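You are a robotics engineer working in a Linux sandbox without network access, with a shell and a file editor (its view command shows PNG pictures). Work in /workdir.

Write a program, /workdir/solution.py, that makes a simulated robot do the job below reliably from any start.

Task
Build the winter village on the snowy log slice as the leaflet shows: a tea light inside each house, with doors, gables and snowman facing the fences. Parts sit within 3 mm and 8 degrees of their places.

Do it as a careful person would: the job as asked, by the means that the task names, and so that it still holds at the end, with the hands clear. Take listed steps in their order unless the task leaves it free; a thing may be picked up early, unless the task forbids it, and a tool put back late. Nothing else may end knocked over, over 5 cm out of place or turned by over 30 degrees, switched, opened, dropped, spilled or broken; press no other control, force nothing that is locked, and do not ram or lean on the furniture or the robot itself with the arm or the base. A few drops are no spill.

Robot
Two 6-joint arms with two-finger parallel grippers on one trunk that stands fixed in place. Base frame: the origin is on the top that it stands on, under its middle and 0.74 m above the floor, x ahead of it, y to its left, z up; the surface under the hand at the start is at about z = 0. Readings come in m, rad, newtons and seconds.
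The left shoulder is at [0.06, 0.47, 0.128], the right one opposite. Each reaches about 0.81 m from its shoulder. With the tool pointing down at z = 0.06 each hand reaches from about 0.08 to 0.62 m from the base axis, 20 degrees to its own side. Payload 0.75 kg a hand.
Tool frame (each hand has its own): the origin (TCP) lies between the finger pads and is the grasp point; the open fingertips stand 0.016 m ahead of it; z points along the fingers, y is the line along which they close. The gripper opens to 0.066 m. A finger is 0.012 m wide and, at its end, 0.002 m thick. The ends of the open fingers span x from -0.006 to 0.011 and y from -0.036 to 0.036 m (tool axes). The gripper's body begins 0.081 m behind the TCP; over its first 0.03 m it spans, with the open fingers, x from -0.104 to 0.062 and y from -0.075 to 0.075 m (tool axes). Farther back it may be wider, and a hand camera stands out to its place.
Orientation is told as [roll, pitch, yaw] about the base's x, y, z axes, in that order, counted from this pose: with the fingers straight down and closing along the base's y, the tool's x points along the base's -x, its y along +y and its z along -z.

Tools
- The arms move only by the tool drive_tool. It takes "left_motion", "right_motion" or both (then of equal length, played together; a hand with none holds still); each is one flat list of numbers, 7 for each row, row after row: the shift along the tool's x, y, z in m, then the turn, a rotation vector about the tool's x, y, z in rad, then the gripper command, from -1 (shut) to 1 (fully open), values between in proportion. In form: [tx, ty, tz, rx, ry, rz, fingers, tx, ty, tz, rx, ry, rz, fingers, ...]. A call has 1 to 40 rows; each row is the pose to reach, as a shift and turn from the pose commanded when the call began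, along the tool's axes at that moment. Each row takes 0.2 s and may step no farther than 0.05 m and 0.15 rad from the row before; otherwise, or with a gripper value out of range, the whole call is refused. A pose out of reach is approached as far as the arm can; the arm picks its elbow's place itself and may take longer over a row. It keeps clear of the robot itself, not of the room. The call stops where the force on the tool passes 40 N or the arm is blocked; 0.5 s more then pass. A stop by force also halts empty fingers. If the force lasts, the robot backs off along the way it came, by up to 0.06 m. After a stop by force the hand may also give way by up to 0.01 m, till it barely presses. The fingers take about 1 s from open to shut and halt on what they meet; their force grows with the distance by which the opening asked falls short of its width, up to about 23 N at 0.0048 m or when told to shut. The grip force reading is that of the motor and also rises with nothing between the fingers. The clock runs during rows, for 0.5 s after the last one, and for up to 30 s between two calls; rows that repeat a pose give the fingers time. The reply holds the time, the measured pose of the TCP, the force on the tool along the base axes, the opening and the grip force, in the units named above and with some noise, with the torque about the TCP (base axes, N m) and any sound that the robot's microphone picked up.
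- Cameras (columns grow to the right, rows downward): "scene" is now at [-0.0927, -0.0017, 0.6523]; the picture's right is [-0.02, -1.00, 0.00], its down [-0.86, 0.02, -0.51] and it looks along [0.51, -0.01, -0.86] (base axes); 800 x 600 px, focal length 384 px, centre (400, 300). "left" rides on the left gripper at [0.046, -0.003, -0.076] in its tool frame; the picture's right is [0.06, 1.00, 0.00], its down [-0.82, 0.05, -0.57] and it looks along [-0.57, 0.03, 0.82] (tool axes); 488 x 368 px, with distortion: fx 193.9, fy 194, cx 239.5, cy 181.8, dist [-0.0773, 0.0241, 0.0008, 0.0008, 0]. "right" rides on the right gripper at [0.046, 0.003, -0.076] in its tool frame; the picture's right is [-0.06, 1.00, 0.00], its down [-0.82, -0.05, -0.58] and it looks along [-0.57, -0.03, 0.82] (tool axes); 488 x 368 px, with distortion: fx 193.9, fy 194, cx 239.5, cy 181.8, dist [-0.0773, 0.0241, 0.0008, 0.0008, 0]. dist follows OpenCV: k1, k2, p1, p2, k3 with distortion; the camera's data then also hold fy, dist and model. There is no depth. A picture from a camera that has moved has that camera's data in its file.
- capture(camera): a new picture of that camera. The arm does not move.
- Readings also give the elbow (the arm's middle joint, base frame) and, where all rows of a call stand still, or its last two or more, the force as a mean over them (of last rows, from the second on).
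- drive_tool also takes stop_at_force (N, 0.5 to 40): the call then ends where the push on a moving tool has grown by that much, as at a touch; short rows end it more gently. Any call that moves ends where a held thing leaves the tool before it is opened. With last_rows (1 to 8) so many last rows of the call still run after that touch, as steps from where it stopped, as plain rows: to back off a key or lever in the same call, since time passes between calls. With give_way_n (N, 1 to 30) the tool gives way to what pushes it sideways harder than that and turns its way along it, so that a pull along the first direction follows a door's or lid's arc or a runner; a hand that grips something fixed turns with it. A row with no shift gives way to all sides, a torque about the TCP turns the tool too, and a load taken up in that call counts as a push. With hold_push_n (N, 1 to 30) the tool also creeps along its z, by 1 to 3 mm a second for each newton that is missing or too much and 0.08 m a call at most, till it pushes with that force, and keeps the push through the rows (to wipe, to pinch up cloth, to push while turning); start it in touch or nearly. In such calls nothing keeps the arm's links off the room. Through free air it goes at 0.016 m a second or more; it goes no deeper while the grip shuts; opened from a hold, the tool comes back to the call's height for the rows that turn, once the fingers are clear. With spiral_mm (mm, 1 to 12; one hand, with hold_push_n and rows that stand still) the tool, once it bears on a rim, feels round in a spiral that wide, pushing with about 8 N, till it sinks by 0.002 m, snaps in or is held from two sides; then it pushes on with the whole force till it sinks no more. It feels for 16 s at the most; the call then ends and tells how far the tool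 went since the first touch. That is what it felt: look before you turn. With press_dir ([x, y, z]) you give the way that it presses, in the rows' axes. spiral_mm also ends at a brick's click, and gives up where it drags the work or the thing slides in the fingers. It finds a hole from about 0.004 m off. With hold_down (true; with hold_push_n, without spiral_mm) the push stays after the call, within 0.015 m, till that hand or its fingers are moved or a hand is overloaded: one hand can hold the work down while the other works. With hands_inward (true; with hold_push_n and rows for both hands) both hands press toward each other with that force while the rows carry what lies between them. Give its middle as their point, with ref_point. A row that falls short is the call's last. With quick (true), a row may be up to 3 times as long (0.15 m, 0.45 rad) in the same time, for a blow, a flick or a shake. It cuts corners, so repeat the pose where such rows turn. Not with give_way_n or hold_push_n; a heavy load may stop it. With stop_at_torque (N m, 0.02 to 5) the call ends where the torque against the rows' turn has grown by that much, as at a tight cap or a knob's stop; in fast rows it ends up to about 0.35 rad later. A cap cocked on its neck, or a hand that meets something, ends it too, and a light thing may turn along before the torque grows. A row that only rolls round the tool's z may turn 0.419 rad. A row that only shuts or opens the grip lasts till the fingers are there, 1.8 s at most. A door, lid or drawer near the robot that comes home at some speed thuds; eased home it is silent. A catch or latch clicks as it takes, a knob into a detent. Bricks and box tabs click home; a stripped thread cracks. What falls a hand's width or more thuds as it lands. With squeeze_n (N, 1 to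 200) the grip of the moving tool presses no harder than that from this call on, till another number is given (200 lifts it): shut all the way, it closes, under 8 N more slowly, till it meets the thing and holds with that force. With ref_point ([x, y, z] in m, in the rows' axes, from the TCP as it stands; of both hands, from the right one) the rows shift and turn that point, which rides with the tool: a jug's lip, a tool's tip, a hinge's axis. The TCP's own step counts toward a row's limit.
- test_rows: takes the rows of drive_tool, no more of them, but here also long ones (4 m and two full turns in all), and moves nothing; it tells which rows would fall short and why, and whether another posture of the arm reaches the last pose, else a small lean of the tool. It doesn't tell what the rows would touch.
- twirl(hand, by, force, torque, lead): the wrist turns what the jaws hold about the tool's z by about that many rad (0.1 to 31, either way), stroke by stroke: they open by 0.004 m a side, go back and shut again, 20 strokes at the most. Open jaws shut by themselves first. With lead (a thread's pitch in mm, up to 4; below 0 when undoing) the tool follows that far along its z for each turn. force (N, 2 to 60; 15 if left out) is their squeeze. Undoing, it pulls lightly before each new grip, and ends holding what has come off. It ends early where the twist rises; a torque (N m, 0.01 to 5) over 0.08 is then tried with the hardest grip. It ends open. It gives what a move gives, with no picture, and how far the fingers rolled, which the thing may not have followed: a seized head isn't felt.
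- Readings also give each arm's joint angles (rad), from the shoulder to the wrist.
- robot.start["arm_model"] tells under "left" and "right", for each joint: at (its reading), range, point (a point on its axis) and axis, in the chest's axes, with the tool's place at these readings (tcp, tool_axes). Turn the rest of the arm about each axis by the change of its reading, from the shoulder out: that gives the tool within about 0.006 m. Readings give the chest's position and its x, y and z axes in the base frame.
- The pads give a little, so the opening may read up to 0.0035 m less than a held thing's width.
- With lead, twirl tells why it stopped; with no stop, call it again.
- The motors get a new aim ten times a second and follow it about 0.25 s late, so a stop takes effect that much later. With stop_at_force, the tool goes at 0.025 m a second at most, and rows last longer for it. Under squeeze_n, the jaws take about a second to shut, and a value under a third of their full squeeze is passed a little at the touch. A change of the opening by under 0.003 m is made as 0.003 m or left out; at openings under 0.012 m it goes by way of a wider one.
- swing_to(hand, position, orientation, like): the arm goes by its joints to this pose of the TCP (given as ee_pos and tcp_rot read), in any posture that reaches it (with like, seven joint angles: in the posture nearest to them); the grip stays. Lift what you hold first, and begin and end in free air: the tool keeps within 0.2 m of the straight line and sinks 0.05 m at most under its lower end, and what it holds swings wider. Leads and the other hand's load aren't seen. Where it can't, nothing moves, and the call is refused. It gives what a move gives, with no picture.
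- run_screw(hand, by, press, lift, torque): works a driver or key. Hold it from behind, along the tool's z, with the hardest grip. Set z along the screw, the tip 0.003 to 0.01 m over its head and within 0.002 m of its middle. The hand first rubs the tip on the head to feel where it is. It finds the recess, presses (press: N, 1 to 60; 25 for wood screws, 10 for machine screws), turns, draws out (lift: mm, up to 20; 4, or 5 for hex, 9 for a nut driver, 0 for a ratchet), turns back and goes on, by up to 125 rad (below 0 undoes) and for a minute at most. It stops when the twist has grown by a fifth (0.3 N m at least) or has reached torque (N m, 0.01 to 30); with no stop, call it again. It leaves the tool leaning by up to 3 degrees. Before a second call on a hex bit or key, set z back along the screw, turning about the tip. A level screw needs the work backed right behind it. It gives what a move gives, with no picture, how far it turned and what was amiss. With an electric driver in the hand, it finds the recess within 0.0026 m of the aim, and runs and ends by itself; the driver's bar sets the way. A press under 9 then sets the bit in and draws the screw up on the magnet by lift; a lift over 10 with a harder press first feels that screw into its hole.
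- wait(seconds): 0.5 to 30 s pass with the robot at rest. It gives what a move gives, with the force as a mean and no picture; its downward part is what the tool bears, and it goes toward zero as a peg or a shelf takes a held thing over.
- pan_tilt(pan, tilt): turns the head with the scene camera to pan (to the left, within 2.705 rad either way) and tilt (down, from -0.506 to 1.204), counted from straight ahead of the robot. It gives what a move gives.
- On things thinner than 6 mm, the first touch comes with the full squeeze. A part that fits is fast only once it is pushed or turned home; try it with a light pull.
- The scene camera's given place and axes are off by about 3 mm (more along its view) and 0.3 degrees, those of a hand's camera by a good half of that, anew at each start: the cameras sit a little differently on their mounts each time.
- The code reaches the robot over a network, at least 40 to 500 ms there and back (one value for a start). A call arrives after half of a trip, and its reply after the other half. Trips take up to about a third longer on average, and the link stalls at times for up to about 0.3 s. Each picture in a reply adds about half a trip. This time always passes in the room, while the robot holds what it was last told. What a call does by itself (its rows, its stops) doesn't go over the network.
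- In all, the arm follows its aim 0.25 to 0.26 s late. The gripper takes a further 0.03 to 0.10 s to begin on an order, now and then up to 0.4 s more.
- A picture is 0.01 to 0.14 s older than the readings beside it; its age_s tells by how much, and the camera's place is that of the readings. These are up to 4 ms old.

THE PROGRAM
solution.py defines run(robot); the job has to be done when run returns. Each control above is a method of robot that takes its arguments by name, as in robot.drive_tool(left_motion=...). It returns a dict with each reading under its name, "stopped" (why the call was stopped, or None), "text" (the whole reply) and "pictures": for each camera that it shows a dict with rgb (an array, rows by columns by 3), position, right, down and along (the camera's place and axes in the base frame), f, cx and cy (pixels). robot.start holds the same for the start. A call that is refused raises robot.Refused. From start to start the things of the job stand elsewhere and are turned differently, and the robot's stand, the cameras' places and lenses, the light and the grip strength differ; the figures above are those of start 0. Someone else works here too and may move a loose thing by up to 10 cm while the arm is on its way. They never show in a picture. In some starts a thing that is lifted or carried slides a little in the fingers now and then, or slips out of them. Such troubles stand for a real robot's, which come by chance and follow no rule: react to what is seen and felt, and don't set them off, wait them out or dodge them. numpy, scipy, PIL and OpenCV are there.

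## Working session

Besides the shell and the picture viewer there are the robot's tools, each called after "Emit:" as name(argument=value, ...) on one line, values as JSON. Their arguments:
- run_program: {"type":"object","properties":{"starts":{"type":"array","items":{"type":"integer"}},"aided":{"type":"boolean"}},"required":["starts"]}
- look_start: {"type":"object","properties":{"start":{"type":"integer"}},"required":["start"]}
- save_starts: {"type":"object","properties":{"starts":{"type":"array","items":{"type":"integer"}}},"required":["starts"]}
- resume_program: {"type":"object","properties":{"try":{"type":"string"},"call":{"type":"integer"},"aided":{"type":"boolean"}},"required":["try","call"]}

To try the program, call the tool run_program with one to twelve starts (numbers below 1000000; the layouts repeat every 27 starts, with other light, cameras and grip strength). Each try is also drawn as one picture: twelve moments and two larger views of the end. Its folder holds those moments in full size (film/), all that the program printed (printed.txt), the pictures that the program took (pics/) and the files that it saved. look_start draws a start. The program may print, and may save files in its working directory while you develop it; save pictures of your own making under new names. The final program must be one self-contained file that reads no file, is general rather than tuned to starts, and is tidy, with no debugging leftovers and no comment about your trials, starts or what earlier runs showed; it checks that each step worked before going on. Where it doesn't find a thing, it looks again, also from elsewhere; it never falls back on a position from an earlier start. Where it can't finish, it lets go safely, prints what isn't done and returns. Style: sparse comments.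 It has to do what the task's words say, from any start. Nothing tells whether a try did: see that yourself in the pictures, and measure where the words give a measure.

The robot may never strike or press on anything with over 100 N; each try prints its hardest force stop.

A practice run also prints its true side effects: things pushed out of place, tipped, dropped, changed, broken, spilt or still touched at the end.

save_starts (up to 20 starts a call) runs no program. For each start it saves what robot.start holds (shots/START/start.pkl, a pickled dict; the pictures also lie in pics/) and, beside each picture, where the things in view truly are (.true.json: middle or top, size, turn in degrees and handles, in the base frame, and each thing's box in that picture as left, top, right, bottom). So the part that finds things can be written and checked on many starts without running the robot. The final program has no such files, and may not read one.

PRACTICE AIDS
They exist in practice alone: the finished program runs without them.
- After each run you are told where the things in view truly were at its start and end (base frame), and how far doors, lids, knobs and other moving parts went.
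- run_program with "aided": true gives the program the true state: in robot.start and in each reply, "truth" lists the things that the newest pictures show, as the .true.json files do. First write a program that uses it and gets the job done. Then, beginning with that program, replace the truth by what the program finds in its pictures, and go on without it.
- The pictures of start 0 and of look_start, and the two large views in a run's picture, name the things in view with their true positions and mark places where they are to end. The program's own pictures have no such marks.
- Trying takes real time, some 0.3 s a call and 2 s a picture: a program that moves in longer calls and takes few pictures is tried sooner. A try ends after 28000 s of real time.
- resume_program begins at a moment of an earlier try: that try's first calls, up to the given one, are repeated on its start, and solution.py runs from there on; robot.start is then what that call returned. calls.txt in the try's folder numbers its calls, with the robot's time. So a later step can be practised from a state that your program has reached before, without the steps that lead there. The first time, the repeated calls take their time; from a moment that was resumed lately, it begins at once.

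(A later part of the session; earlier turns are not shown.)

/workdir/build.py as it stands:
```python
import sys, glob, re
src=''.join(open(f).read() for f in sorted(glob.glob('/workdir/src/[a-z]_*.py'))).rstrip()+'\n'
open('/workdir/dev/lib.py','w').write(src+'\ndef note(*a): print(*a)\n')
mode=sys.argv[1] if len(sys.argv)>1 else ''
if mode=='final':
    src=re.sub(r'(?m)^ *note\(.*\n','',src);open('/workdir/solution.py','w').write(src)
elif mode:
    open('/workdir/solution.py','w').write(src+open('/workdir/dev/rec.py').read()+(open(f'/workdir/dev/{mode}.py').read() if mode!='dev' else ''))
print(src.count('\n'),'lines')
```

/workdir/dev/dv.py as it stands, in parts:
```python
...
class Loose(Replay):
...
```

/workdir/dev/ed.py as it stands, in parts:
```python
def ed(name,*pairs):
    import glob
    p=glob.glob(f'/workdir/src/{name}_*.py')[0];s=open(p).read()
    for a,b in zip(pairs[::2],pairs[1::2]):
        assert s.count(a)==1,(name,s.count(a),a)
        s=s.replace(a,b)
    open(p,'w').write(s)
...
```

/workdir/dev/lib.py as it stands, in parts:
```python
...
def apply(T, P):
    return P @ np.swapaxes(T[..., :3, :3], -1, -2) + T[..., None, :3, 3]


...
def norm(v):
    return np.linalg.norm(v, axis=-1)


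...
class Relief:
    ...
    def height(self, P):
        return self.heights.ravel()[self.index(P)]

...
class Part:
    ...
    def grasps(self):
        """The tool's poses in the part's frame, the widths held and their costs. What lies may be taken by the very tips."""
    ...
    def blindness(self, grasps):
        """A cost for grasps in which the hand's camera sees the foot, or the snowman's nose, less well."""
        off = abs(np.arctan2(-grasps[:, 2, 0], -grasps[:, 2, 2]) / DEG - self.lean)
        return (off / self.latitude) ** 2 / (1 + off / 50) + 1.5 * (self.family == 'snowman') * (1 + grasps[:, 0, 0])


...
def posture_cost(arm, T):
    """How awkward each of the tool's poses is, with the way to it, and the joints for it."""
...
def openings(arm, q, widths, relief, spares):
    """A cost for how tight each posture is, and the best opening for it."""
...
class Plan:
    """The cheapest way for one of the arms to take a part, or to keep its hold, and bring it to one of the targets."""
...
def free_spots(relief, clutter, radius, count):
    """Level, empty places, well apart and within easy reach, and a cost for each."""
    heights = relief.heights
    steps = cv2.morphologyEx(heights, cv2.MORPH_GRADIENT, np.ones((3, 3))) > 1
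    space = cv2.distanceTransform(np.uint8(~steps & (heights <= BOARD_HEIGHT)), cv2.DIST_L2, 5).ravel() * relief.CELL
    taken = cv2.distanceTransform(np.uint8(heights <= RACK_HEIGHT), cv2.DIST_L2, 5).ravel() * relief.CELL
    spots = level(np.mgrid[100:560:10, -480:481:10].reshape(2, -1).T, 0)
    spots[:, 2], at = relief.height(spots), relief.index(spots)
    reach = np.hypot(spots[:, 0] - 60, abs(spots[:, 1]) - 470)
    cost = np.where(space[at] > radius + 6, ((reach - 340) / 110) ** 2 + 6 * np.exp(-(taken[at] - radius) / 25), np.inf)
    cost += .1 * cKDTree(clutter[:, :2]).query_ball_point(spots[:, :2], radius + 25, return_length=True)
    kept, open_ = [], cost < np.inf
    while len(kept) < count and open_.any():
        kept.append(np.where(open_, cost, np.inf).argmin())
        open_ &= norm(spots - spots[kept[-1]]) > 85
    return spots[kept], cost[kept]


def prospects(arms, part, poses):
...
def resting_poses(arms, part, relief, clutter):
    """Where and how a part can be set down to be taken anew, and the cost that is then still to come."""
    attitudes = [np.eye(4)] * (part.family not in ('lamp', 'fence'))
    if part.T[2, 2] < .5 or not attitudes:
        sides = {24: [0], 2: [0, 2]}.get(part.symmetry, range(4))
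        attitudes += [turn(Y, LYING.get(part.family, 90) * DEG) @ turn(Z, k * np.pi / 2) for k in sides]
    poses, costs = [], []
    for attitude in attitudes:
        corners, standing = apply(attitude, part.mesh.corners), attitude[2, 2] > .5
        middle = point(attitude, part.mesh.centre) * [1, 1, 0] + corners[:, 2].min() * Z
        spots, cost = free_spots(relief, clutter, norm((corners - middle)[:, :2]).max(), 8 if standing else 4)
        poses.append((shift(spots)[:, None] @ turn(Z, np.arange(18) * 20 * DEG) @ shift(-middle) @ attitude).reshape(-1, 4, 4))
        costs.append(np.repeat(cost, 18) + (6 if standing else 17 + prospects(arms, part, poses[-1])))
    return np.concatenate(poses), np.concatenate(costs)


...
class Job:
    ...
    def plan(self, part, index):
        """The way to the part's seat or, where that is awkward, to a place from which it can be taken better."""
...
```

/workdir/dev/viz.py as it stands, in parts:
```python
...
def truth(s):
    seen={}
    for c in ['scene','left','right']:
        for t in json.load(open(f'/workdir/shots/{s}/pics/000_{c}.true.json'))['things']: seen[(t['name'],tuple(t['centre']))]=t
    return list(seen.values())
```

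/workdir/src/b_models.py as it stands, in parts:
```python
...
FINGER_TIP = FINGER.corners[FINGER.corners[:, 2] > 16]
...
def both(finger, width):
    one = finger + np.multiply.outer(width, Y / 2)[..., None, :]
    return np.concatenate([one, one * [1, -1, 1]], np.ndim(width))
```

```bash
cd /workdir; cat src/h_job.py; cat dev/p1.py dev/p2.py dev/x3.py dev/rec.py
```

```text
# ---------------------------------------------------------------- the job

# Target (x, y on the hand's own side), distance, heading and pitch of the looks around.
TOUR = np.array([(330, 0, 270, -30, 10), (330, 20, 250, -110, 20), (320, 30, 240, 55, 0), (380, 340, 280, 90, 18),
                 (380, 320, 300, 0, 25), (370, 300, 290, -85, 28), (330, 320, 280, -175, 15), (170, 230, 260, -130, 10)])
HOVER, PECKS, PATIENCE, MOST_MOVES = 4, 7, 10, 250


class Job:
    def __init__(self, robot):
        self.robot, self.scene = robot, Scene()
        self.arms = [Arm(robot, 'left'), Arm(robot, 'right')]
        self.busy, self.head = None, None
        self.troubles, self.detours = Counter(), Counter()

    # Getting about

    def travel(self, arm, q, relief=None):
        relief = relief or self.scene.relief()
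        if self.busy not in (None, arm):
            self.park(self.busy, relief)
        self.busy = arm
        arm.follow(route(arm, q, relief))

    def park(self, arm, relief=None):
        self.travel(arm, arm.pointing_down(300, 430, 220), relief)
        self.busy = None

    # Looking

    def hand_view(self, arm):
        picture = self.robot.capture(camera=arm.name)['pictures'][arm.name]
        view = View(picture, arm.camera(), [apply(arm.tool(), both(FINGER.quads, arm.width))])
        view.classify(BOARD_POINTS, arm.tint)
        if arm.held:
            arm.held.T = arm.tool() @ arm.held.in_hand
        return view

    def head_view(self):
        picture = self.robot.capture(camera='scene')['pictures']['scene']
        view = View(picture, camera_pose(picture) if self.head is None else self.head)
        view.classify(BOARD_POINTS)
        if self.head is None:
            align_camera(view, self.scene.slice() + FURNITURE, spread(8, 8, 8, 1, 1, 1))
            self.head = view.T
        return view

    def tour(self, arm, relief, vary):
        """Pictures from all around one side. The first tour also calibrates the arm."""
        views = []
        for x, y, distance, heading, pitch in TOUR + vary * RANDOM.standard_normal(TOUR.shape) * [50, 50, 15, 25, 6]:
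            q = arm.joints(arm.looking([x, y * arm.side, 30], distance + np.arange(0, 121, 20), heading * DEG * arm.side, pitch * DEG))
            q = q[relief.passable(arm, q)]
            if len(q):
                self.travel(arm, q[0], relief)
                views.append(self.hand_view(arm))
                if arm.held:
                    views[-1].block(apply(arm.held.T, arm.held.mesh.solid))
                if arm.tint is None:
                    doubt = 4 / len(views) + .3
                    seen = align_camera(views[-1], self.scene.slice() + FURNITURE, spread(*[3 * doubt] * 3, *[doubt] * 3))
                    arm.calibrate(views[-1].T, seen)
        if arm.tint is None:
            arm.tint = unit(np.median([view.tint for view in views], 0))
        return views

    def survey(self, vary):
        for arm in sorted(self.arms, key=lambda arm: arm is not self.busy):
            self.park(arm)
        views = [self.head_view()]
        self.scene.find_village(views)
        high = self.scene.relief().flooded()
        for arm in self.arms:
            views += self.tour(arm, high, vary)
            self.park(arm, high)
        for arm in self.arms:
            if arm.held:
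                arm.held.T = arm.tool() @ arm.held.in_hand
        self.scene.update(views)

    def look_at(self, part, arm):
        """Corrects a part's pose by a new picture, which has to show it about where it was."""
        scene, view, lean = self.scene, self.hand_view(arm), .05 if part.upright else 2
        sigma = spread(2, 2, .4, lean, lean, 3)
        fits = [scene.refit(part, [view], sigma)]
        if fits[0][1] < .66:
            starts = likely_poses(*part.body, view, shift(part.centre), spread(8, 8, 0, 4 * int(lean), 4 * int(lean), 15))
            fits += [scene.refit(part, [view], sigma, start=start) for start in starts]
        T, share, due = max(fits, key=lambda fit: fit[1] * min(1, fit[2] / fits[0][2]) + .1 * (fit is fits[0]))
        note('look', part.kind, offset(part.T, T, part.mesh.centre) / spread(1, 1, 1, 1, 1, 1), fits[0][1], share, due, view, [(part.mesh, T)], self.scene.bodies(part))
        if share < (.24 if part.symmetry == 24 else .33) and due > 8:
            scene.forget(part)
            raise Setback(f'the {part.kind} is no longer where it was')
        part.T = T
        return view

    def inspect(self, part, spot, side):
        """A close picture of a spot on a part, from a new place as far to the given side as can be."""
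        scene, options = self.scene, []
        relief, spot, side = scene.relief(), point(part.T, spot), part.T[:3, :3] @ side
        distance, heading, pitch = np.mgrid[130:260:40, 0:360:20, -10:46:18].reshape(3, -1)
        for arm in self.arms:
            q = arm.joints(arm.looking(spot, distance, heading * DEG, pitch * DEG))
            q = q[relief.passable(arm, q)]
            if len(q):
                eyes = arm.camera(q)[:, :3, 3]
                hidden = cast(np.concatenate([apply(shift(-spot) @ T, m.solid) for m, T in scene.bodies(part)]), eyes - spot)[0] < 1
                score = unit(eyes - spot) @ side - norm(eyes - spot) / 500 - hidden + .2 * (arm is self.busy)
                score -= .4 * sum(norm(eyes - view.T[:3, 3]) < 60 for view in part.views)
                options.append((score.max(), arm, q[score.argmax()]))
        if not options:
            raise Setback(f'no place to look at the {part.kind} from')
        _, arm, q = max(options, key=lambda option: option[0])
        self.travel(arm, q, relief)
        view = self.look_at(part, arm)
        for body in scene.bodies(part)[:-2]:
            view.explain(*body)
        return view

    def orient(self, part):
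        """Finds which way a house's door or the snowman's nose points, looking closely from more sides till it is plain."""
        if part.family == 'house':
            flip = shift(part.mesh.centre) @ turn(X, np.pi) @ shift(-part.mesh.centre)
            turns = turn(Z, np.arange(4) * np.pi / 2)
            turns, spot, side, margin = np.r_[turns, flip @ turns], [-24, 0, 18], unit(.5 * Z - X), 250
        else:
            turns, spot, side, margin = turn(Z, np.arange(60) * 6 * DEG), [-12, 0, 42], unit(1.5 * Z - X), 25
        close = []
        for looks in range(6):
            scores = np.array([likeness(part.mesh, part.T @ T, close or part.views) for T in turns])
            best = turns[scores.argmax()]
            rivals = np.trace(inv(best) @ turns, axis1=1, axis2=2) < 3.7
            part.T, scores = part.T @ best, scores - scores.max()
            note('orient', part.kind, scores[rivals].max(), part.T)
            if close and scores[rivals].max() < -margin or looks == 5:
                break
            other = inv(best) @ turns[rivals][scores[rivals].argmax()] if looks in (2, 4) else np.eye(4)
            before, view = part.T, self.inspect(part, point(other, spot), other[:3, :3] @ side)
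            close = [view] if differ(before, part.T, part) else close + [view]
        part.views, part.oriented = close, True
        if part.family == 'snowman':
            part.T = self.scene.refit(part, close[-1:], SIGHTING, ())[0]

    def check_hold(self, arm):
        """Measures how the part sits in the fingers; it may have slid since it was taken."""
        view, part, tool = self.hand_view(arm), arm.held, arm.tool()
        others, pads, taken = self.scene.bodies(part), tool @ shift(PAD), tool @ part.as_taken
        least = .85 * agreement([(part.mesh, taken)], [view], others)[1]

        def fit(start, sigma, widths):
            T = refine([(part.mesh, start)], [view], sigma, pads, others, widths)[0] @ start
            found, due = agreement([(part.mesh, T)], [view], others)
            return found / max(due, least) - norm(twist(inv(pads) @ T @ inv(taken) @ pads) / spread(300, 50, 300, 200, 700, 200)), T

        share, T = fit(taken, spread(.7, .5, .5, .7, .7, 1), CLOSE[1:])
        fits = [fit(taken, spread(3, 1, 4, 3, 10, 3), (6, *CLOSE))]
        if max(share, fits[0][0]) < .45:
            starts = likely_poses(part.mesh, taken, view, pads, spread(4, 1, 5, 4, 25, 5))
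            swings = pads @ turn(Y, np.array([-20, -10, 10, 20]) * DEG) @ inv(pads) @ taken
            fits += [fit(start, spread(3, 1, 3, 3, 8, 3), CLOSE) for start in (*starts, *swings)]
        slid_share, slid = max(fits, key=lambda f: f[0])
        note('hold', part.kind, twist(inv(pads) @ T @ inv(taken) @ pads) / spread(1, 1, 1, 1, 1, 1), share, twist(inv(pads) @ slid @ inv(taken) @ pads) / spread(1, 1, 1, 1, 1, 1), slid_share, arm.width, view, [(part.mesh, T if slid_share < share + .08 else slid)], others)
        if arm.width < 1 or part.oriented and (max(share, slid_share) < .22 or abs(arm.width - part.width) > 5):
            part.oriented = False
            raise Setback(f'the {part.kind} is not in the fingers as it was')
        if slid_share > max(share + .08, .25):
            T, part.as_taken = slid, rigid(inv(tool) @ slid)
        part.T = T
        if part.family == 'snowman':
            part.T = self.scene.refit(part, [view], SIGHTING, ())[0]
        part.in_hand = rigid(inv(tool) @ part.T)
        return view

    def sight(self, view, index):
        """Fits the village, and the part that this step builds on, to a picture."""
        scene, under = self.scene, STEPS[index][2]
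        share = scene.fit_village([view], SIGHTING)
        note('village', twist(scene.village) / spread(1, 1, 1, 1, 1, 1), share)
        if share < .35:
            raise Setback('the log slice is no longer where it was')
        if under is not None:
            scene.built[under].T = scene.refit(scene.built[under], [view], spread(.4, .4, .2, .2, .2, .6), CLOSE[1:])[0]

    def verify(self, index, part):
        """Counts a step as built if its part is seen to sit right; in doubt, from two more sides."""
        scene, sides = self.scene, [unit(Z - X + Y), unit(Z - X - Y)]
        if not part.oriented:
            self.orient(part)
        while True:
            for view in part.views:
                scene.register(view)
            if scene.seated(index, part, part.views):
                scene.built[index] = part
                return True
            if not sides:
                return False
            part.views.append(self.inspect(part, part.mesh.centre, sides.pop() @ part.T[:3, :3]))

    # Handling

    def pick(self, plan):
        """Takes a part, unless a close look calls for a new plan."""
        arm, part, planned = plan.arm, plan.part, plan.part.T
        arm.opening = max(plan.opening, 14)
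        self.travel(arm, arm.joints(backed(part.T @ plan.grasp, APPROACH)))
        self.look_at(part, arm)
        if not differ(planned, part.T, part):
            arm.glide(backed(part.T @ plan.grasp, 20), 9)
            arm.settle(backed(part.T @ plan.grasp, 20), PAD, spread(1.5, 1.5, 5, 2, 2, 2), 2)
            self.look_at(part, arm)
        if differ(planned, part.T, part):
            part.views, part.oriented = [], part.symmetry > 1
            return
        goal = part.T @ plan.grasp
        arm.glide(backed(goal, 2), 8)
        if norm(arm.settle(shift(.5 * Z) @ goal, PAD, spread(1, 1, 1.2, 1.5, 1.5, 1.5), 4)[:3]) > 4:
            raise Setback(f'the fingers do not get around the {part.kind}')
        arm.grip(0, squeeze_n=part.squeeze)
        missed = twist(inv(arm.tool() @ shift(PAD)) @ goal @ shift(PAD))
        note('grip', part.kind, missed / spread(1, 1, 1, 1, 1, 1), arm.width, plan.width)
        if not -6 < arm.width - plan.width < 3 or arm.width < 1:
            raise Setback(f'the fingers did not close on the {part.kind}')
        arm.held, part.width = part, arm.width
        part.in_hand = part.as_taken = shift(PAD) @ from_twist(missed * [1, 0, 1, 0, 1, 0]) @ shift(-PAD) @ inv(plan.grasp)
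        arm.glide(shift(25 * Z) @ arm.tool(), 8)
        self.check_hold(arm)

    def let_go(self, arm, opening):
        part = arm.held
        part.T = arm.tool() @ part.in_hand
        arm.grip(max(opening, 14))
        arm.held = part.in_hand = None
        arm.glide(backed(arm.tool(), 15), 5)
        arm.glide(backed(arm.tool(), 30))

    def set_down(self, plan):
        arm, part = plan.arm, plan.part
        self.travel(arm, arm.joints(shift(25 * Z) @ plan.target @ inv(part.in_hand)))
        self.check_hold(arm)
        foot, goal = part.in_hand[:3, 3], shift(6 * Z) @ plan.target @ inv(part.in_hand)
        arm.glide(goal, 8)
        arm.settle(goal, foot, spread(3, 3, 2, 1, 1, 3), 2)
        arm.lower(foot, plan.target[2, 3], 10, 2.5)
        self.let_go(arm, plan.release)
        T = fitted(part.mesh, part.T, [self.hand_view(arm)], self.scene.bodies(part), self.scene.ground)[0]
        part.T = shift((self.scene.ground.height(T[:3, 3]) - apply(T, part.mesh.corners)[:, 2].min()) * Z) @ T
        part.views, part.oriented = [self.look_at(part, arm)], part.symmetry > 1

    def insert(self, plan, index):
        scene, arm, part = self.scene, plan.arm, plan.part
        spin, depth = inv(scene.seat(index)[0]) @ plan.target, scene.seat(index)[1]

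        def aim(height):
            return scene.seat(index)[0] @ spin @ shift((depth + height) * Z) @ inv(part.in_hand)

        def descend(height, tolerance):
            arm.glide(aim(height + 1.5), 8)
            arm.settle(aim(height), part.in_hand[:3, 3], tolerance, 3)

        self.travel(arm, arm.joints(aim(40 if part.family == 'house' else 25)))
        self.sight(self.check_hold(arm), index)
        if part.family == 'house':
            descend(17, spread(1.2, 1.2, 3, 1, 1, 1))
        force, shakes = (2.5, (.8, 1.1)) if part.squeeze < 10 else (3.2, (1, 1.7))
        for peck in range(PECKS):
            if differ(inv(plan.grasp), part.in_hand, part):
                return arm.follow([raised(arm, arm.q, 20)], 8)
            descend(HOVER, spread(1.5, 1.5, 1.5, .8, .8, .8 if part.symmetry < 24 else 3))
            self.sight(self.check_hold(arm), index)
            foot, aside = part.in_hand[:3, 3], shift(RANDOM.normal(0, .25 * min(peck, 3), 3) * [1, 1, 0])
            left = arm.settle(aside @ aim(-1), foot, spread(.65, .65, .65, 1.5, 1.5, .6 if part.symmetry < 24 else 3), 5, hovering=True)
            arm.lower(foot, point(aim(0), foot)[2], depth, force, shakes)
            self.sight(self.check_hold(arm), index)
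            off = inv(scene.seat(index)[0]) @ part.T
            note('PECK', part.kind, peck, left / spread(1, 1, 1, 1, 1, 1), point(aim(0), foot)[:2], depth, twist(off @ inv(spin)) / spread(1, 1, 1, 1, 1, 1))
            if depth - off[2, 3] > min(depth - 1.3, 4) and tilt_of(off) < 6 * DEG:
                break
        else:
            raise Setback(f'the {part.kind} does not go in')
        self.let_go(arm, plan.release)
        part.views, part.oriented = [self.hand_view(arm)], part.symmetry > 1
        self.sight(part.views[0], index)
        if not self.verify(index, part):
            raise Setback(f'the {part.kind} does not sit in its place')
        arm.awkward.clear()

    # Deciding

    def plan(self, part, index):
        """The way to the part's seat or, where that is awkward, to a place from which it can be taken better."""
        relief, seats = self.scene.relief(part), self.scene.seats(index, part)
        plan = Plan(self.arms, part, seats, np.zeros(len(seats)), relief, 40, final=True)
        if plan.cost > 9 or not part.oriented:
            places, later = resting_poses(self.arms, part, relief, self.scene.clutter)
            detour = Plan(self.arms, part, places, later + 5 * self.detours[index], relief, plan.cost if part.oriented and plan.arm else 70)
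            plan = detour if detour.arm or not part.oriented else plan
        return plan

    def advance(self, index):
        """Takes the part for a step, or goes on with the one in hand."""
        kind = STEPS[index][0]
        parts = [arm.held for arm in self.arms if arm.held] or [p for p in self.scene.loose() if p.kind == kind]
        if not parts:
            raise Setback(f'the {kind} is not to be seen')
        for part in parts:
            if not part.oriented and (part.family == 'house' or part.T[2, 2] > .7) and part.in_hand is None:
                self.orient(part)
            near = part.in_hand is None and norm(part.T[:3, 3] - self.scene.seat(index)[0][:3, 3]) < 8
            if near and part.oriented and self.verify(index, part):
                return
        plan = min((self.plan(part, index) for part in parts), key=lambda plan: plan.cost if plan.arm else np.inf)
        if not plan.arm:
            raise Setback(f'no way to bring the {kind} to its place')
        note('PLAN', index, kind, plan.cost, plan.final, plan.arm.name, plan.opening, plan.release, plan.part.T @ plan.grasp @ pose(POINTING_DOWN), plan.target @ plan.grasp @ pose(POINTING_DOWN))
        if not plan.arm.held:
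            self.pick(plan)
        elif plan.final:
            self.insert(plan, index)
        else:
            self.detours[index] += 1
            self.set_down(plan)

    def withdraw(self, arm):
        """Gets the hand clear after a setback."""
        arm.awkward.append(arm.q)
        with suppress(Setback):
            if not arm.held and arm.opening < 14:
                arm.grip(max(arm.width + 12, 14))
            arm.follow([raised(arm, arm.q, 50)], 10, rest=4)
        if arm.held and arm.width < 1:
            self.scene.forget(arm.held)
            arm.held = None

    def give_up(self):
        for arm in self.arms:
            with suppress(Setback):
                if arm.held:
                    arm.held.oriented, relief = False, self.scene.relief()
                    plan = Plan(self.arms, arm.held, *resting_poses(self.arms, arm.held, relief, self.scene.clutter), relief, 200)
                    if plan.arm:
                        self.set_down(plan)
            with suppress(Setback):
                if arm.held:
                    self.let_go(arm, arm.width + 12)
                self.park(arm)

    def unbuilt(self):
        return [i for i in ORDER if i not in self.scene.built]

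    def work(self):
        stale = True
        for _ in range(MOST_MOVES):
            index = (self.unbuilt() + [len(STEPS)])[0]
            try:
                if stale or not self.unbuilt():
                    self.survey(self.troubles[index] > 1)
                    stale = False
                    if not self.unbuilt():
                        return
                else:
                    self.advance(index)
            except Setback as setback:
                print('Setback:', setback)
                stale = True
                self.troubles[index] += 1
                if self.busy:
                    self.withdraw(self.busy)
                if self.troubles[index] > PATIENCE:
                    break
        self.give_up()


ORDER = range(len(STEPS))


def run(robot):
    job = Job(robot)
    job.work()
    for index in job.unbuilt():
        print(f'Not done: the {STEPS[index][0]} ({STEPS[index][1]}).')
from dv import *
import sys
for s in map(int,sys.argv[1:]):
    j=Job(Loose(f'009_start{s}'));sc=j.scene;sc.parts=[Part(k,T) for k,T in pickle.load(open(f'/tmp/found{s}.pkl','rb'))];o=[];t=time.time()
    for p in sc.parts: p.oriented=p.family!='snowman' or p.T[2,2]>.7
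    for i,st in enumerate(STEPS):
      for rep in range(4):
        p=min((j.plan(part,i) for part in sc.loose() if part.kind==st[0]),key=lambda p:p.cost if p.arm else 1e9);f=lambda T:180-tilt_of(T)/DEG
        if p.cost>6 or rep: o.append(f"{st[0]}:{p.cost:.1f}"+(f" {p.arm.name[0]} {f(p.part.T@p.grasp):.0f}/{f(p.target@p.grasp):.0f} +{p.opening-p.width:.0f}/{p.release-p.width:.0f}" +('' if p.final else ' DOWN '+show(p.target)) if p.arm else ' NONE'))
        if p.final or not p.arm: break
        p.part.T=p.target;j.detours[i]+=1;p.part.oriented=True
      p.part.T=sc.seat(i)[0];sc.built[i]=p.part
    print(s,round(time.time()-t),' | '.join(o))
from dv import *
s=17
j=Job(Loose(f'009_start{s}'));sc=j.scene;sc.parts=[Part(k,T) for k,T in pickle.load(open(f'/tmp/found{s}.pkl','rb'))]
p=[p for p in sc.parts if p.kind=='green fir' and not p.upright][0];sc.parts=[p];print(p.T)
print([t for t in truth(17) if 'fir' in t['name'] or 'leaf' in t['name']])
relief=sc.relief(p);arm=j.arms[0];g,w,own=p.grasps();c,q=posture_cost(arm,p.T@g);ok=np.flatnonzero(c<99);print(len(ok))
t,o=openings(arm,q[ok],w[ok],relief,(8,12,22));print((t<99).sum())
for i in np.argsort(c[ok]+own[ok]+t)[:10]: print(c[ok[i]].round(1),own[ok[i]].round(1),t[i].round(1),(p.T@g[ok[i]])[:3,2],g[ok[i]][:3,2])

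PATIENCE=3
_LIMIT=3600

import sys as _sys, pickle as _pickle, time as _time, traceback as _tb, shutil as _sh
_LOG=[]
def _draw(v,bodies,others=(),c=None,r=None,n=240,gain=1.25,dots=True):
    """zoomed overlay about body 0"""
    m,T=bodies[0];P=apply(inv(v.T),point(T,m.centre)[None] if c is None else np.array([c],float))[0]
    uv=v.pixels(P);r=(r or m.radius*1.15)*v.f/max(P[2],20);k=n/2/r
    s=-1 if v.f<300 else 1
    A=np.array([[s*k,0,n/2-s*k*uv[0]],[0,s*k,n/2-s*k*uv[1]]])
    im=np.clip(cv2.warpAffine(v.rgb*(.6+.4*v.free[...,None]),A,(n,n),flags=cv2.INTER_CUBIC)*gain,0,255).astype(np.uint8)
    if dots:
        C=Contour(v,list(bodies),list(others),2)
        if len(C.P):
            w=C.errors(np.eye(4),.8)[3]
            for u,a in zip(C.uv@A[:,:2].T+A[:,2],w): cv2.circle(im,tuple((u*8).astype(int)),7,(0,255,0) if a>.5 else (255,0,255),-1,cv2.LINE_AA,3)
    return im
def note(*a):
    a=list(a)
    for i,x in enumerate(a):
        if isinstance(x,View):
            import os;os.makedirs('ov',exist_ok=True);im=_draw(x,a[i+1],a[i+2],n=260,r=a[i+1][0][0].radius*1.35);cv2.putText(im,f'{len(_LOG)} {a[0]}',(3,14),0,.5,(255,255,0),1)
            cv2.imwrite(f'ov/{len(_LOG):04d}_{a[0]}.jpg',im[...,::-1]);a=a[:i];break
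    def f(x):
        if isinstance(x,np.ndarray) and x.shape==(4,4): return f"<{x[0,3]:.1f} {x[1,3]:.1f} {x[2,3]:.1f} yaw {yaw_of(x)/DEG:.1f} tilt {tilt_of(x)/DEG:.1f}>"
        if isinstance(x,np.ndarray): return '['+' '.join(f'{v:.1f}' for v in x.ravel())+']'
        return f'{x:.2f}' if isinstance(x,(float,np.floating)) else x
    print(f'[{len(_LOG)}]',*map(f,a))
class _Rec:
    def __init__(s,r):
        s._r=r;s.Refused=r.Refused;s.start=r.start;s.f=open('rec.pkl','wb');s.put('start',{},r.start,0)
    def put(s,n,k,r,dt):
        _pickle.dump((n,k,r,dt),s.f);s.f.flush();_LOG.append(dt)
    def __getattr__(s,n):
        def call(**k):
            t=_time.time()
            try: r=getattr(s._r,n)(**k)
            except s._r.Refused as e: s.put(n,k,str(e),0);raise
            s.put(n,k,r,_time.time()-t);return r
        return call
_main=globals().get('run');_LIMIT=4800
def _watch(t0):
    import os,faulthandler
    n,cpu=-1,0
    while True:
        __import__('threading').Event().wait(5)
        if len(_LOG)!=n: n,cpu=len(_LOG),_time.process_time()
        if _time.process_time()-cpu>240 or _time.time()-t0>_LIMIT:
            print('Error WATCHDOG');faulthandler.dump_traceback(_sys.stdout);os._exit(1)
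def run(robot):
    out=_sys.stdout;_sys.stdout=open('log.txt','w',buffering=1);np.set_printoptions(precision=2,suppress=True,linewidth=200);t=_time.time()
    import threading;threading.Thread(target=_watch,args=(t,),daemon=True).start()
    try: _sh.copy('/workdir/solution.py','prog.py')
    except Exception: pass
    try: _main(_Rec(robot))
    except Exception: _tb.print_exc(file=_sys.stdout)
    print('END calls',len(_LOG),'wall',round(_time.time()-t),'in calls',round(sum(_LOG)));_sys.stdout=out
    print(''.join(open('log.txt').readlines()[-2:]))
```

```bash
cd /workdir/dev; export OMP_NUM_THREADS=1 OPENBLAS_NUM_THREADS=1; cat dv.py | head -60; cat p3.py; cat ed.py; ls /tmp/found*.pkl | wc -l
```

```text
import pickle,json,glob,time
import lib
from lib import *
from viz import save,grid,lab,camT,start,truth,lastrun
np.set_printoptions(precision=2,suppress=True,linewidth=170)
def mm(T): T=T.copy();T[:3,3]*=1000;return T
def draw(v,bodies,others=(),c=None,r=None,n=240,gain=1.25,dots=True):
    """zoomed overlay about body 0"""
    m,T=bodies[0];P=apply(inv(v.T),point(T,m.centre)[None] if c is None else np.array([c],float))[0]
    uv=v.pixels(P);r=(r or m.radius*1.15)*v.f/max(P[2],20);k=n/2/r
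    s=-1 if v.f<300 else 1
    A=np.array([[s*k,0,n/2-s*k*uv[0]],[0,s*k,n/2-s*k*uv[1]]])
    im=np.clip(cv2.warpAffine(v.rgb*(.6+.4*v.free[...,None]),A,(n,n),flags=cv2.INTER_CUBIC)*gain,0,255).astype(np.uint8)
    if dots:
        C=Contour(v,list(bodies),list(others),2)
        if len(C.P):
            w=C.errors(np.eye(4),.8)[3]
            for u,a in zip(C.uv@A[:,:2].T+A[:,2],w): cv2.circle(im,tuple((u*8).astype(int)),7,(0,255,0) if a>.5 else (255,0,255),-1,cv2.LINE_AA,3)
    return im
def show(T): return f"{T[:3,3].round(1)} yaw {yaw_of(T)/DEG:.1f} tilt {tilt_of(T)/DEG:.1f}"
NAME={'battery tea light':'tea light','red cottage':'red house','blue cottage':'blue house','white chapel':'white house','red gabled roof':'red roof','blue gabled roof':'blue roof','white gabled roof':'white roof','clock tower':'tower','tower spire':'spire','green village fir':'green fir','teal village fir':'teal fir','picket fence':'fence','snowman':'snowman','street lamp':'lamp'}
def tpose(t):
    n=NAME[t['name']];m=MESHES[n]
    return n,shift(np.array(t['centre'])*1e3)@turn(Z,(t['yaw']+90)*DEG)@shift([0,0,-m.centre[2]])
def record(run):
    L=[]
    with open(f'/workdir/runs/{run}/rec.pkl','rb') as f:
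        while True:
            try: L.append(pickle.load(f))
            except Exception: return L
class Done(BaseException): pass
class Replay:
    class Refused(Exception): pass
    def __init__(s,run): s.L=record(run);s.start=s.L[0][2];s.i=1
    def __getattr__(s,n):
        def call(**k):
            if s.i>=len(s.L): raise Done('end')
            m,kk,r,dt=s.L[s.i]
            if m!=n: raise Done(f'diverged at {s.i}: {n} vs {m}')
            s.i+=1
            if isinstance(r,str): raise s.Refused(r)
            return r
        return call
class Loose(Replay):
    def capture(s,camera):
        while s.i<len(s.L) and s.L[s.i][0]!='capture': s.i+=1
        if s.i>=len(s.L): raise Done('end')
        s.i+=1;return s.L[s.i-1][2]
    def drive_tool(s,**k):
        i=s.i
        while i<len(s.L) and s.L[i][0]!='capture': i+=1
        while s.L[i-1][0]=='capture': i-=1
        return s.L[i-1][2]
from dv import *
V,vil=pickle.load(open('/tmp/sv_009_start17.pkl','rb'));ims=[]
T=[T for k,T in pickle.load(open('/tmp/found17.pkl','rb')) if k=='green fir' and T[2,2]<.5][0]
for v in V:
    if v.shows(np.array([[590,230,40.]]))[0] and v.T[1,3]>50:
        v.grey=v.rgb.astype(np.float32);ims.append(draw(v,[(MESHES['green fir'],T),FURNITURE[1]],c=[580,220,60],r=130,n=420,gain=1.6))
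save('../pics/a.jpg',grid(ims,4))
def ed(name,*pairs):
    import glob
    p=glob.glob(f'/workdir/src/{name}_*.py')[0];s=open(p).read()
    for a,b in zip(pairs[::2],pairs[1::2]):
        assert s.count(a)==1,(name,s.count(a),a)
        s=s.replace(a,b)
    open(p,'w').write(s)
def between(name,a,b,new):
    import glob
    p=glob.glob(f'/workdir/src/{name}_*.py')[0];s=open(p).read()
    assert s.count(a)==1,(a,s.count(a));i=s.index(a);j=s.index(b,i+1) if b else len(s)
    open(p,'w').write(s[:i]+new+s[j:])
6
```

```bash
cd /workdir/dev; export OMP_NUM_THREADS=1 OPENBLAS_NUM_THREADS=1; cat > p2.py <<'E'
from dv import *
import sys
for s,kind in ((0,'teal fir'),(13,'teal fir'),(17,'green fir')):
  j=Job(Loose(f'009_start{s}'));sc=j.scene;sc.parts=[Part(k,T) for k,T in pickle.load(open(f'/tmp/found{s}.pkl','rb'))]
  p=[p for p in sc.parts if p.kind==kind and not p.upright][0];sc.parts=[p];print(s,p.T[:3,3],p.T[:3,2])
  print([(t['centre'],t.get('size')) for t in truth(s) if 'fir' in t['name']])
  relief=sc.relief(p)
  for arm in j.arms:
    g,w,own=p.grasps();c,q=posture_cost(arm,p.T@g);ok=np.flatnonzero(c<99);print(arm.name,len(ok),np.isnan(c).sum())
    if not len(ok): continue
    t,o=openings(arm,q[ok],w[ok],relief,(8,12,22));print((t<99).sum())
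    for i in np.argsort(c[ok]+own[ok]+np.minimum(t,50))[:6]: print(c[ok[i]].round(1),own[ok[i]].round(1),t[i].round(1),(p.T@g[ok[i]])[:3,2],g[ok[i]][:3,2],(p.T@g[ok[i]])[:3,1])
E
python p2.py
```

```text
0 [ 549.08 -289.23   20.98] [ 0.94 -0.19 -0.3 ]
[([0.32, 0.275, 0.055], [0.036, 0.036, 0.085]), ([0.31, 0.205, 0.055], [0.036, 0.036, 0.085]), ([0.578, -0.294, 0.012], [0.029, 0.029, 0.062])]
left 0 0
right 59 0
19
1.1 0.0 1.4 [-0.15  0.1  -0.98] [-0.26  0.96  0.13] [-0.21 -0.97 -0.07]
0.5 0.0 2.1 [-0.02  0.08 -1.  ] [-0.25  0.93  0.26] [-0.21 -0.97 -0.07]
0.4 0.0 2.2 [ 0.1   0.05 -0.99] [-0.24  0.89  0.38] [-0.21 -0.97 -0.07]
1.0 0.0 2.0 [ 0.16  0.28 -0.95] [-0.46  0.8   0.38] [-0.28 -0.91 -0.31]
1.1 0.0 2.0 [ 0.04  0.32 -0.95] [-0.48  0.84  0.26] [-0.28 -0.91 -0.31]
0.5 0.0 2.6 [ 0.23  0.02 -0.97] [-0.22  0.84  0.5 ] [-0.21 -0.97 -0.07]
13 [ 536.58 -333.09   20.82] [ 0.95 -0.15 -0.27]
[([0.32, 0.275, 0.055], [0.036, 0.036, 0.085]), ([0.277, 0.212, 0.055], [0.036, 0.036, 0.085]), ([0.565, -0.338, 0.012], [0.029, 0.029, 0.062])]
left 0 0
right 72 0
37
0.2 0.0 1.0 [ 0.24 -0.02 -0.97] [0.   0.87 0.5 ] [0.16 0.99 0.02]
0.5 0.0 1.0 [ 0.12 -0.   -0.99] [0.   0.92 0.38] [-0.16 -0.99 -0.02]
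0.6 0.0 1.0 [-0.01  0.02 -1.  ] [0.   0.97 0.26] [-0.16 -0.99 -0.02]
0.6 0.0 1.0 [ 0.24 -0.02 -0.97] [0.   0.87 0.5 ] [-0.16 -0.99 -0.02]
0.6 0.0 1.0 [ 0.09 -0.24 -0.97] [0.24 0.89 0.38] [-0.08 -0.97  0.23]
0.7 0.0 1.0 [-0.04 -0.23 -0.97] [0.25 0.93 0.26] [-0.08 -0.97  0.23]
17 [561.98 227.34  24.77] [ 0.92  0.33 -0.23]
[([0.6, 0.24, 0.014], [0.036, 0.036, 0.085]), ([0.28, 0.218, 0.055], [0.036, 0.036, 0.085]), ([0.347, -0.316, 0.043], [0.029, 0.029, 0.062])]
left 8 0
0
1.6 0.0 inf [ 0.11 -0.51 -0.85] [0.   0.99 0.13] [ 0.4  -0.76  0.51]
1.6 0.0 inf [ 0.23 -0.45 -0.86] [0.   0.97 0.26] [ 0.4  -0.76  0.51]
1.8 0.0 inf [ 0.34 -0.39 -0.85] [0.   0.92 0.38] [ 0.4  -0.76  0.51]
3.0 0.0 inf [ 0.45 -0.32 -0.83] [0.   0.87 0.5 ] [ 0.4  -0.76  0.51]
1.6 4.0 inf [ 0.11 -0.51 -0.85] [0.   0.99 0.13] [ 0.4  -0.76  0.51]
1.6 4.0 inf [ 0.23 -0.45 -0.86] [0.   0.97 0.26] [ 0.4  -0.76  0.51]
right 0 0
```

```bash
cd /workdir/dev; export OMP_NUM_THREADS=1 OPENBLAS_NUM_THREADS=1; cat > p2.py <<'E'
from dv import *
import sys
for s,kind in ((0,'teal fir'),):
  j=Job(Loose(f'009_start{s}'));sc=j.scene;sc.parts=[Part(k,T) for k,T in pickle.load(open(f'/tmp/found{s}.pkl','rb'))]
  p=[p for p in sc.parts if p.kind==kind and not p.upright][0];sc.parts=[p];print(s,p.T[:3,3],p.T[:3,2])
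  relief=sc.relief(p)
  places,later=resting_poses(j.arms,p,relief,sc.clutter);print(later)
  pl=Plan(j.arms,p,places,later,relief,170);print(pl.cost,pl.arm)
  pl=j.plan(p,13);print(pl.cost,pl.arm)
E
python p2.py
```

```text
0 [ 549.08 -289.23   20.98] [ 0.94 -0.19 -0.3 ]
[ 6.    6.    6.    6.    6.    6.    6.    6.    6.    6.    6.    6.    6.    6.    6.    6.    6.    6.    6.    6.    6.    6.    6.    6.    6.    6.    6.    6.
  6.    6.    6.    6.    6.    6.    6.    6.    6.    6.    6.    6.    6.    6.    6.    6.    6.    6.    6.    6.    6.    6.    6.    6.    6.    6.    6.01  6.01
  6.01  6.01  6.01  6.01  6.01  6.01  6.01  6.01  6.01  6.01  6.01  6.01  6.01  6.01  6.01  6.01  6.07  6.07  6.07  6.07  6.07  6.07  6.07  6.07  6.07  6.07  6.07  6.07
  6.07  6.07  6.07  6.07  6.07  6.07  6.07  6.07  6.07  6.07  6.07  6.07  6.07  6.07  6.07  6.07  6.07  6.07  6.07  6.07  6.07  6.07  6.07  6.07  6.13  6.13  6.13  6.13
  6.13  6.13  6.13  6.13  6.13  6.13  6.13  6.13  6.13  6.13  6.13  6.13  6.13  6.13  6.13  6.13  6.13  6.13  6.13  6.13  6.13  6.13  6.13  6.13  6.13  6.13  6.13  6.13
  6.13  6.13  6.13  6.13 19.24 18.99 18.55 18.37 18.35 18.36 18.4  18.5  18.69 18.92 18.76 18.6  18.44 18.38 18.35 18.35 18.43 18.73 18.97 18.54 18.37 18.35 18.37 18.41
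 18.54 18.76 19.01 18.78 18.56 18.42 18.37 18.35 18.36 18.51 18.9  19.54 18.96 19.69 19.   18.55 18.37 18.36 18.37 18.42 18.55 18.76 19.   18.77 18.56 18.42 18.37 18.36
 18.37 18.53 19.24 18.77 18.45 18.36 18.36 18.38 18.44 18.59 18.76 18.95 18.71 18.52 18.41 18.37 18.36 18.37 18.53 18.94]
170 None
40 None
```

```bash
cd /workdir/dev; export OMP_NUM_THREADS=1 OPENBLAS_NUM_THREADS=1; cat >> p2.py <<'E'
  arm=j.arms[1];g,w,own=p.grasps();c,q=posture_cost(arm,p.T@g);ok=np.flatnonzero(c<99)
  tips = apply(p.T @ g, both(FINGER_TIP, w + 8));print(tips.shape,FINGER_TIP)
  print((6 * np.exp(-np.maximum(tips[..., 2] - relief.height(tips), 0).min(1) / 2))[ok], p.blindness(g)[ok])
  t,o=openings(arm,q[ok],w[ok],relief,(8,12,22));ok=ok[t<99]
  there,qq=posture_cost(arm,(places[:,None]@g[ok]).reshape(-1,4,4));print((there<99).sum(),np.isnan(there).sum())
  k=np.flatnonzero(there<99);t,o=openings(arm,qq[k],w[ok][k%len(ok)],relief,(6,9,14));print((t<99).sum())
  print(places[-1],places[0])
E
python p2.py | tail -32
```

```text
0 [ 549.08 -289.23   20.98] [ 0.94 -0.19 -0.3 ]
[ 6.    6.    6.    6.    6.    6.    6.    6.    6.    6.    6.    6.    6.    6.    6.    6.    6.    6.    6.    6.    6.    6.    6.    6.    6.    6.    6.    6.
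  6.    6.    6.    6.    6.    6.    6.    6.    6.    6.    6.    6.    6.    6.    6.    6.    6.    6.    6.    6.    6.    6.    6.    6.    6.    6.    6.01  6.01
  6.01  6.01  6.01  6.01  6.01  6.01  6.01  6.01  6.01  6.01  6.01  6.01  6.01  6.01  6.01  6.01  6.07  6.07  6.07  6.07  6.07  6.07  6.07  6.07  6.07  6.07  6.07  6.07
  6.07  6.07  6.07  6.07  6.07  6.07  6.07  6.07  6.07  6.07  6.07  6.07  6.07  6.07  6.07  6.07  6.07  6.07  6.07  6.07  6.07  6.07  6.07  6.07  6.13  6.13  6.13  6.13
  6.13  6.13  6.13  6.13  6.13  6.13  6.13  6.13  6.13  6.13  6.13  6.13  6.13  6.13  6.13  6.13  6.13  6.13  6.13  6.13  6.13  6.13  6.13  6.13  6.13  6.13  6.13  6.13
  6.13  6.13  6.13  6.13 19.24 18.99 18.55 18.37 18.35 18.36 18.4  18.5  18.69 18.92 18.76 18.6  18.44 18.38 18.35 18.35 18.43 18.73 18.97 18.54 18.37 18.35 18.37 18.41
 18.54 18.76 19.01 18.78 18.56 18.42 18.37 18.35 18.36 18.51 18.9  19.54 18.96 19.69 19.   18.55 18.37 18.36 18.37 18.42 18.55 18.76 19.   18.77 18.56 18.42 18.37 18.36
 18.37 18.53 19.24 18.77 18.45 18.36 18.36 18.38 18.44 18.59 18.76 18.95 18.71 18.52 18.41 18.37 18.36 18.37 18.53 18.94]
170 None
40 None
(1584, 8, 3) [[-2.   0.  16.5]
 [-2.   2.  16.5]
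 [ 8.   0.  16.5]
 [ 8.   2.  16.5]]
[0.53 0.04 0.4  0.03 0.45 0.04 0.58 0.05 6.   0.89 6.   0.68 5.28 0.51 4.06 0.38 4.26 0.4  5.49 0.54 6.   6.   6.   6.   5.99 6.   4.67 6.   3.59 6.   3.16 6.   4.14
 0.58 0.05 0.45 0.04 0.4  0.03 0.53 0.04 5.49 0.54 4.26 0.4  4.06 0.38 5.28 0.51 6.   0.68 6.   0.89 6.   4.67 6.   5.99 6.   6.  ] [ 8.45  8.45 10.   10.   11.59 11.59 13.21 13.21  5.53  5.53  6.96  6.96  8.45  8.45 10.   10.   11.59 11.59 13.21 13.21  4.19  5.53  5.53  6.96  6.96  8.45  8.45 10.
 10.   11.59 11.59 13.21 13.21 30.38 30.38 28.58 28.58 26.79 26.79 25.01 25.01 30.38 30.38 28.58 28.58 26.79 26.79 25.01 25.01 23.25 23.25 21.49 21.49 25.01 25.01 23.25
 23.25 21.49 21.49]
0 0
0
[[ -0.23   0.34   0.91 372.65]
 [  0.08   0.94  -0.33 459.96]
 [ -0.97   0.    -0.24  20.4 ]
 [  0.     0.     0.     1.  ]] [[   1.    0.    0.  400.]
 [   0.    1.    0. -450.]
 [   0.    0.    1.    0.]
 [   0.    0.    0.    1.]]
```

```bash
cd /workdir/dev; export OMP_NUM_THREADS=1 OPENBLAS_NUM_THREADS=1; cat > /tmp/e.py <<'E'
from ed import *
ed('f','''    kept, open_ = [], cost < np.inf
    while len(kept) < count and open_.any():
        kept.append(np.where(open_, cost, np.inf).argmin())
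        open_ &= norm(spots - spots[kept[-1]]) > 85
''','''    kept, open_ = [], cost < np.inf
    for side in (1, -1) * count:
        here = open_ & (spots[:, 1] * side > 0)
        if here.any():
            kept.append(np.where(here, cost, np.inf).argmin())
            open_ &= norm(spots - spots[kept[-1]]) > 85
''','"""Level, empty places, well apart and within easy reach, and a cost for each."""','"""Level, empty places on either side, well apart and within easy reach, and a cost for each."""',
'8 if standing else 4','5 if standing else 3')
E
PYTHONPATH=. python /tmp/e.py; cd ..; python build.py dev; cd dev; time python p1.py 0 7 13 17 23 8
```

```text
1789 lines
0 3 red house:6.6 l 3/30 +18/14 | white roof:6.5 r 15/15 +8/14 | spire:6.5 r 8/8 +22/14 | teal fir:40.0 NONE
7 4 white roof:8.4 r 35/15 +8/14 | spire:6.9 r 8/8 +12/14 | snowman:12.4 r 42/60 +22/14 DOWN [ 390.8 -369.7   12. ] yaw 20.0 tilt 0.0 | snowman:3.7 r 8/8 +22/14
13 3 teal fir:40.0 NONE
17 3 spire:6.0 r 8/8 +22/14 | green fir:40.0 NONE
23 4 white house:24.3 l 16/15 +18/14 DOWN [416.  457.3  24. ] yaw 170.0 tilt 90.0 | white house:28.4 l 8/8 +18/14 DOWN [ 92.4 174.8  24. ] yaw 50.0 tilt 90.0 | white house:12.6 l 45/45 +18/14 | red roof:14.9 r 32/0 +8/14 DOWN [ 430. -480.    0.] yaw 80.0 tilt 0.0 | red roof:5.3 r 30/30 +15/14 | spire:6.0 r 8/8 +22/14 | snowman:18.2 r 56/45 +22/14 DOWN [ 400.2 -479.1    0. ] yaw 80.0 tilt 0.0 | snowman:3.8 r 8/8 +22/14
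8 4 tea light:7.4 l 43/45 +22/14 | snowman:13.5 r 41/60 +22/14 DOWN [ 390.2 -370.9   12. ] yaw -80.0 tilt 0.0 | snowman:3.8 r 8/8 +22/14
real	0m21.186s
user	0m20.763s
sys	0m0.400s
```

```bash
cd /workdir/dev; export OMP_NUM_THREADS=1 OPENBLAS_NUM_THREADS=1; sed -i 's/;print(later)//' p2.py; cat >> p2.py <<'E'
  print(places[::18,:3,3]);print(there.reshape(len(places),-1).min(1))
E
python p2.py | tail -42
```

```text
170 None
40 None
(1584, 8, 3) [[-2.   0.  16.5]
 [-2.   2.  16.5]
 [ 8.   0.  16.5]
 [ 8.   2.  16.5]]
[0.53 0.04 0.4  0.03 0.45 0.04 0.58 0.05 6.   0.89 6.   0.68 5.28 0.51 4.06 0.38 4.26 0.4  5.49 0.54 6.   6.   6.   6.   5.99 6.   4.67 6.   3.59 6.   3.16 6.   4.14
 0.58 0.05 0.45 0.04 0.4  0.03 0.53 0.04 5.49 0.54 4.26 0.4  4.06 0.38 5.28 0.51 6.   0.68 6.   0.89 6.   4.67 6.   5.99 6.   6.  ] [ 8.45  8.45 10.   10.   11.59 11.59 13.21 13.21  5.53  5.53  6.96  6.96  8.45  8.45 10.   10.   11.59 11.59 13.21 13.21  4.19  5.53  5.53  6.96  6.96  8.45  8.45 10.
 10.   11.59 11.59 13.21 13.21 30.38 30.38 28.58 28.58 26.79 26.79 25.01 25.01 30.38 30.38 28.58 28.58 26.79 26.79 25.01 25.01 23.25 23.25 21.49 21.49 25.01 25.01 23.25
 23.25 21.49 21.49]
0 0
0
[[  -0.23    0.34    0.91   92.65]
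 [   0.08    0.94   -0.33 -140.04]
 [  -0.97    0.     -0.24   20.4 ]
 [   0.      0.      0.      1.  ]] [[  1.   0.   0. 380.]
 [  0.   1.   0. 360.]
 [  0.   0.   1.  12.]
 [  0.   0.   0.   1.]]
[[ 380.    360.     12.  ]
 [ 400.   -450.      0.  ]
 [ 400.    450.      0.  ]
 [ 380.   -360.     12.  ]
 [ 120.    140.      0.  ]
 [ 120.   -140.      0.  ]
 [ 360.    270.     12.  ]
 [ 360.   -270.     12.  ]
 [ 270.    260.     12.  ]
 [ 270.   -260.     12.  ]
 [ 350.89  360.     32.4 ]
 [ 370.89 -440.     20.4 ]
 [ 370.89  450.     20.4 ]
 [ 350.89 -350.     32.4 ]
 [  90.89  150.     20.4 ]
 [  90.89 -150.     20.4 ]]
[inf inf inf inf inf inf inf inf inf inf inf inf inf inf inf inf inf inf inf inf inf inf inf inf inf inf inf inf inf inf inf inf inf inf inf inf inf inf inf inf inf inf
 inf inf inf inf inf inf inf inf inf inf inf inf inf inf inf inf inf inf inf inf inf inf inf inf inf inf inf inf inf inf inf inf inf inf inf inf inf inf inf inf inf inf
 inf inf inf inf inf inf inf inf inf inf inf inf inf inf inf inf inf inf inf inf inf inf inf inf inf inf inf inf inf inf inf inf inf inf inf inf inf inf inf inf inf inf
 inf inf inf inf inf inf inf inf inf inf inf inf inf inf inf inf inf inf inf inf inf inf inf inf inf inf inf inf inf inf inf inf inf inf inf inf inf inf inf inf inf inf
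 inf inf inf inf inf inf inf inf inf inf inf inf inf inf inf inf inf inf inf inf inf inf inf inf inf inf inf inf inf inf inf inf inf inf inf inf inf inf inf inf inf inf
 inf inf inf inf inf inf inf inf inf inf inf inf inf inf inf inf inf inf inf inf inf inf inf inf inf inf inf inf inf inf inf inf inf inf inf inf inf inf inf inf inf inf
 inf inf inf inf inf inf inf inf inf inf inf inf inf inf inf inf inf inf inf inf inf inf inf inf inf inf inf inf inf inf inf inf inf inf inf inf]
```

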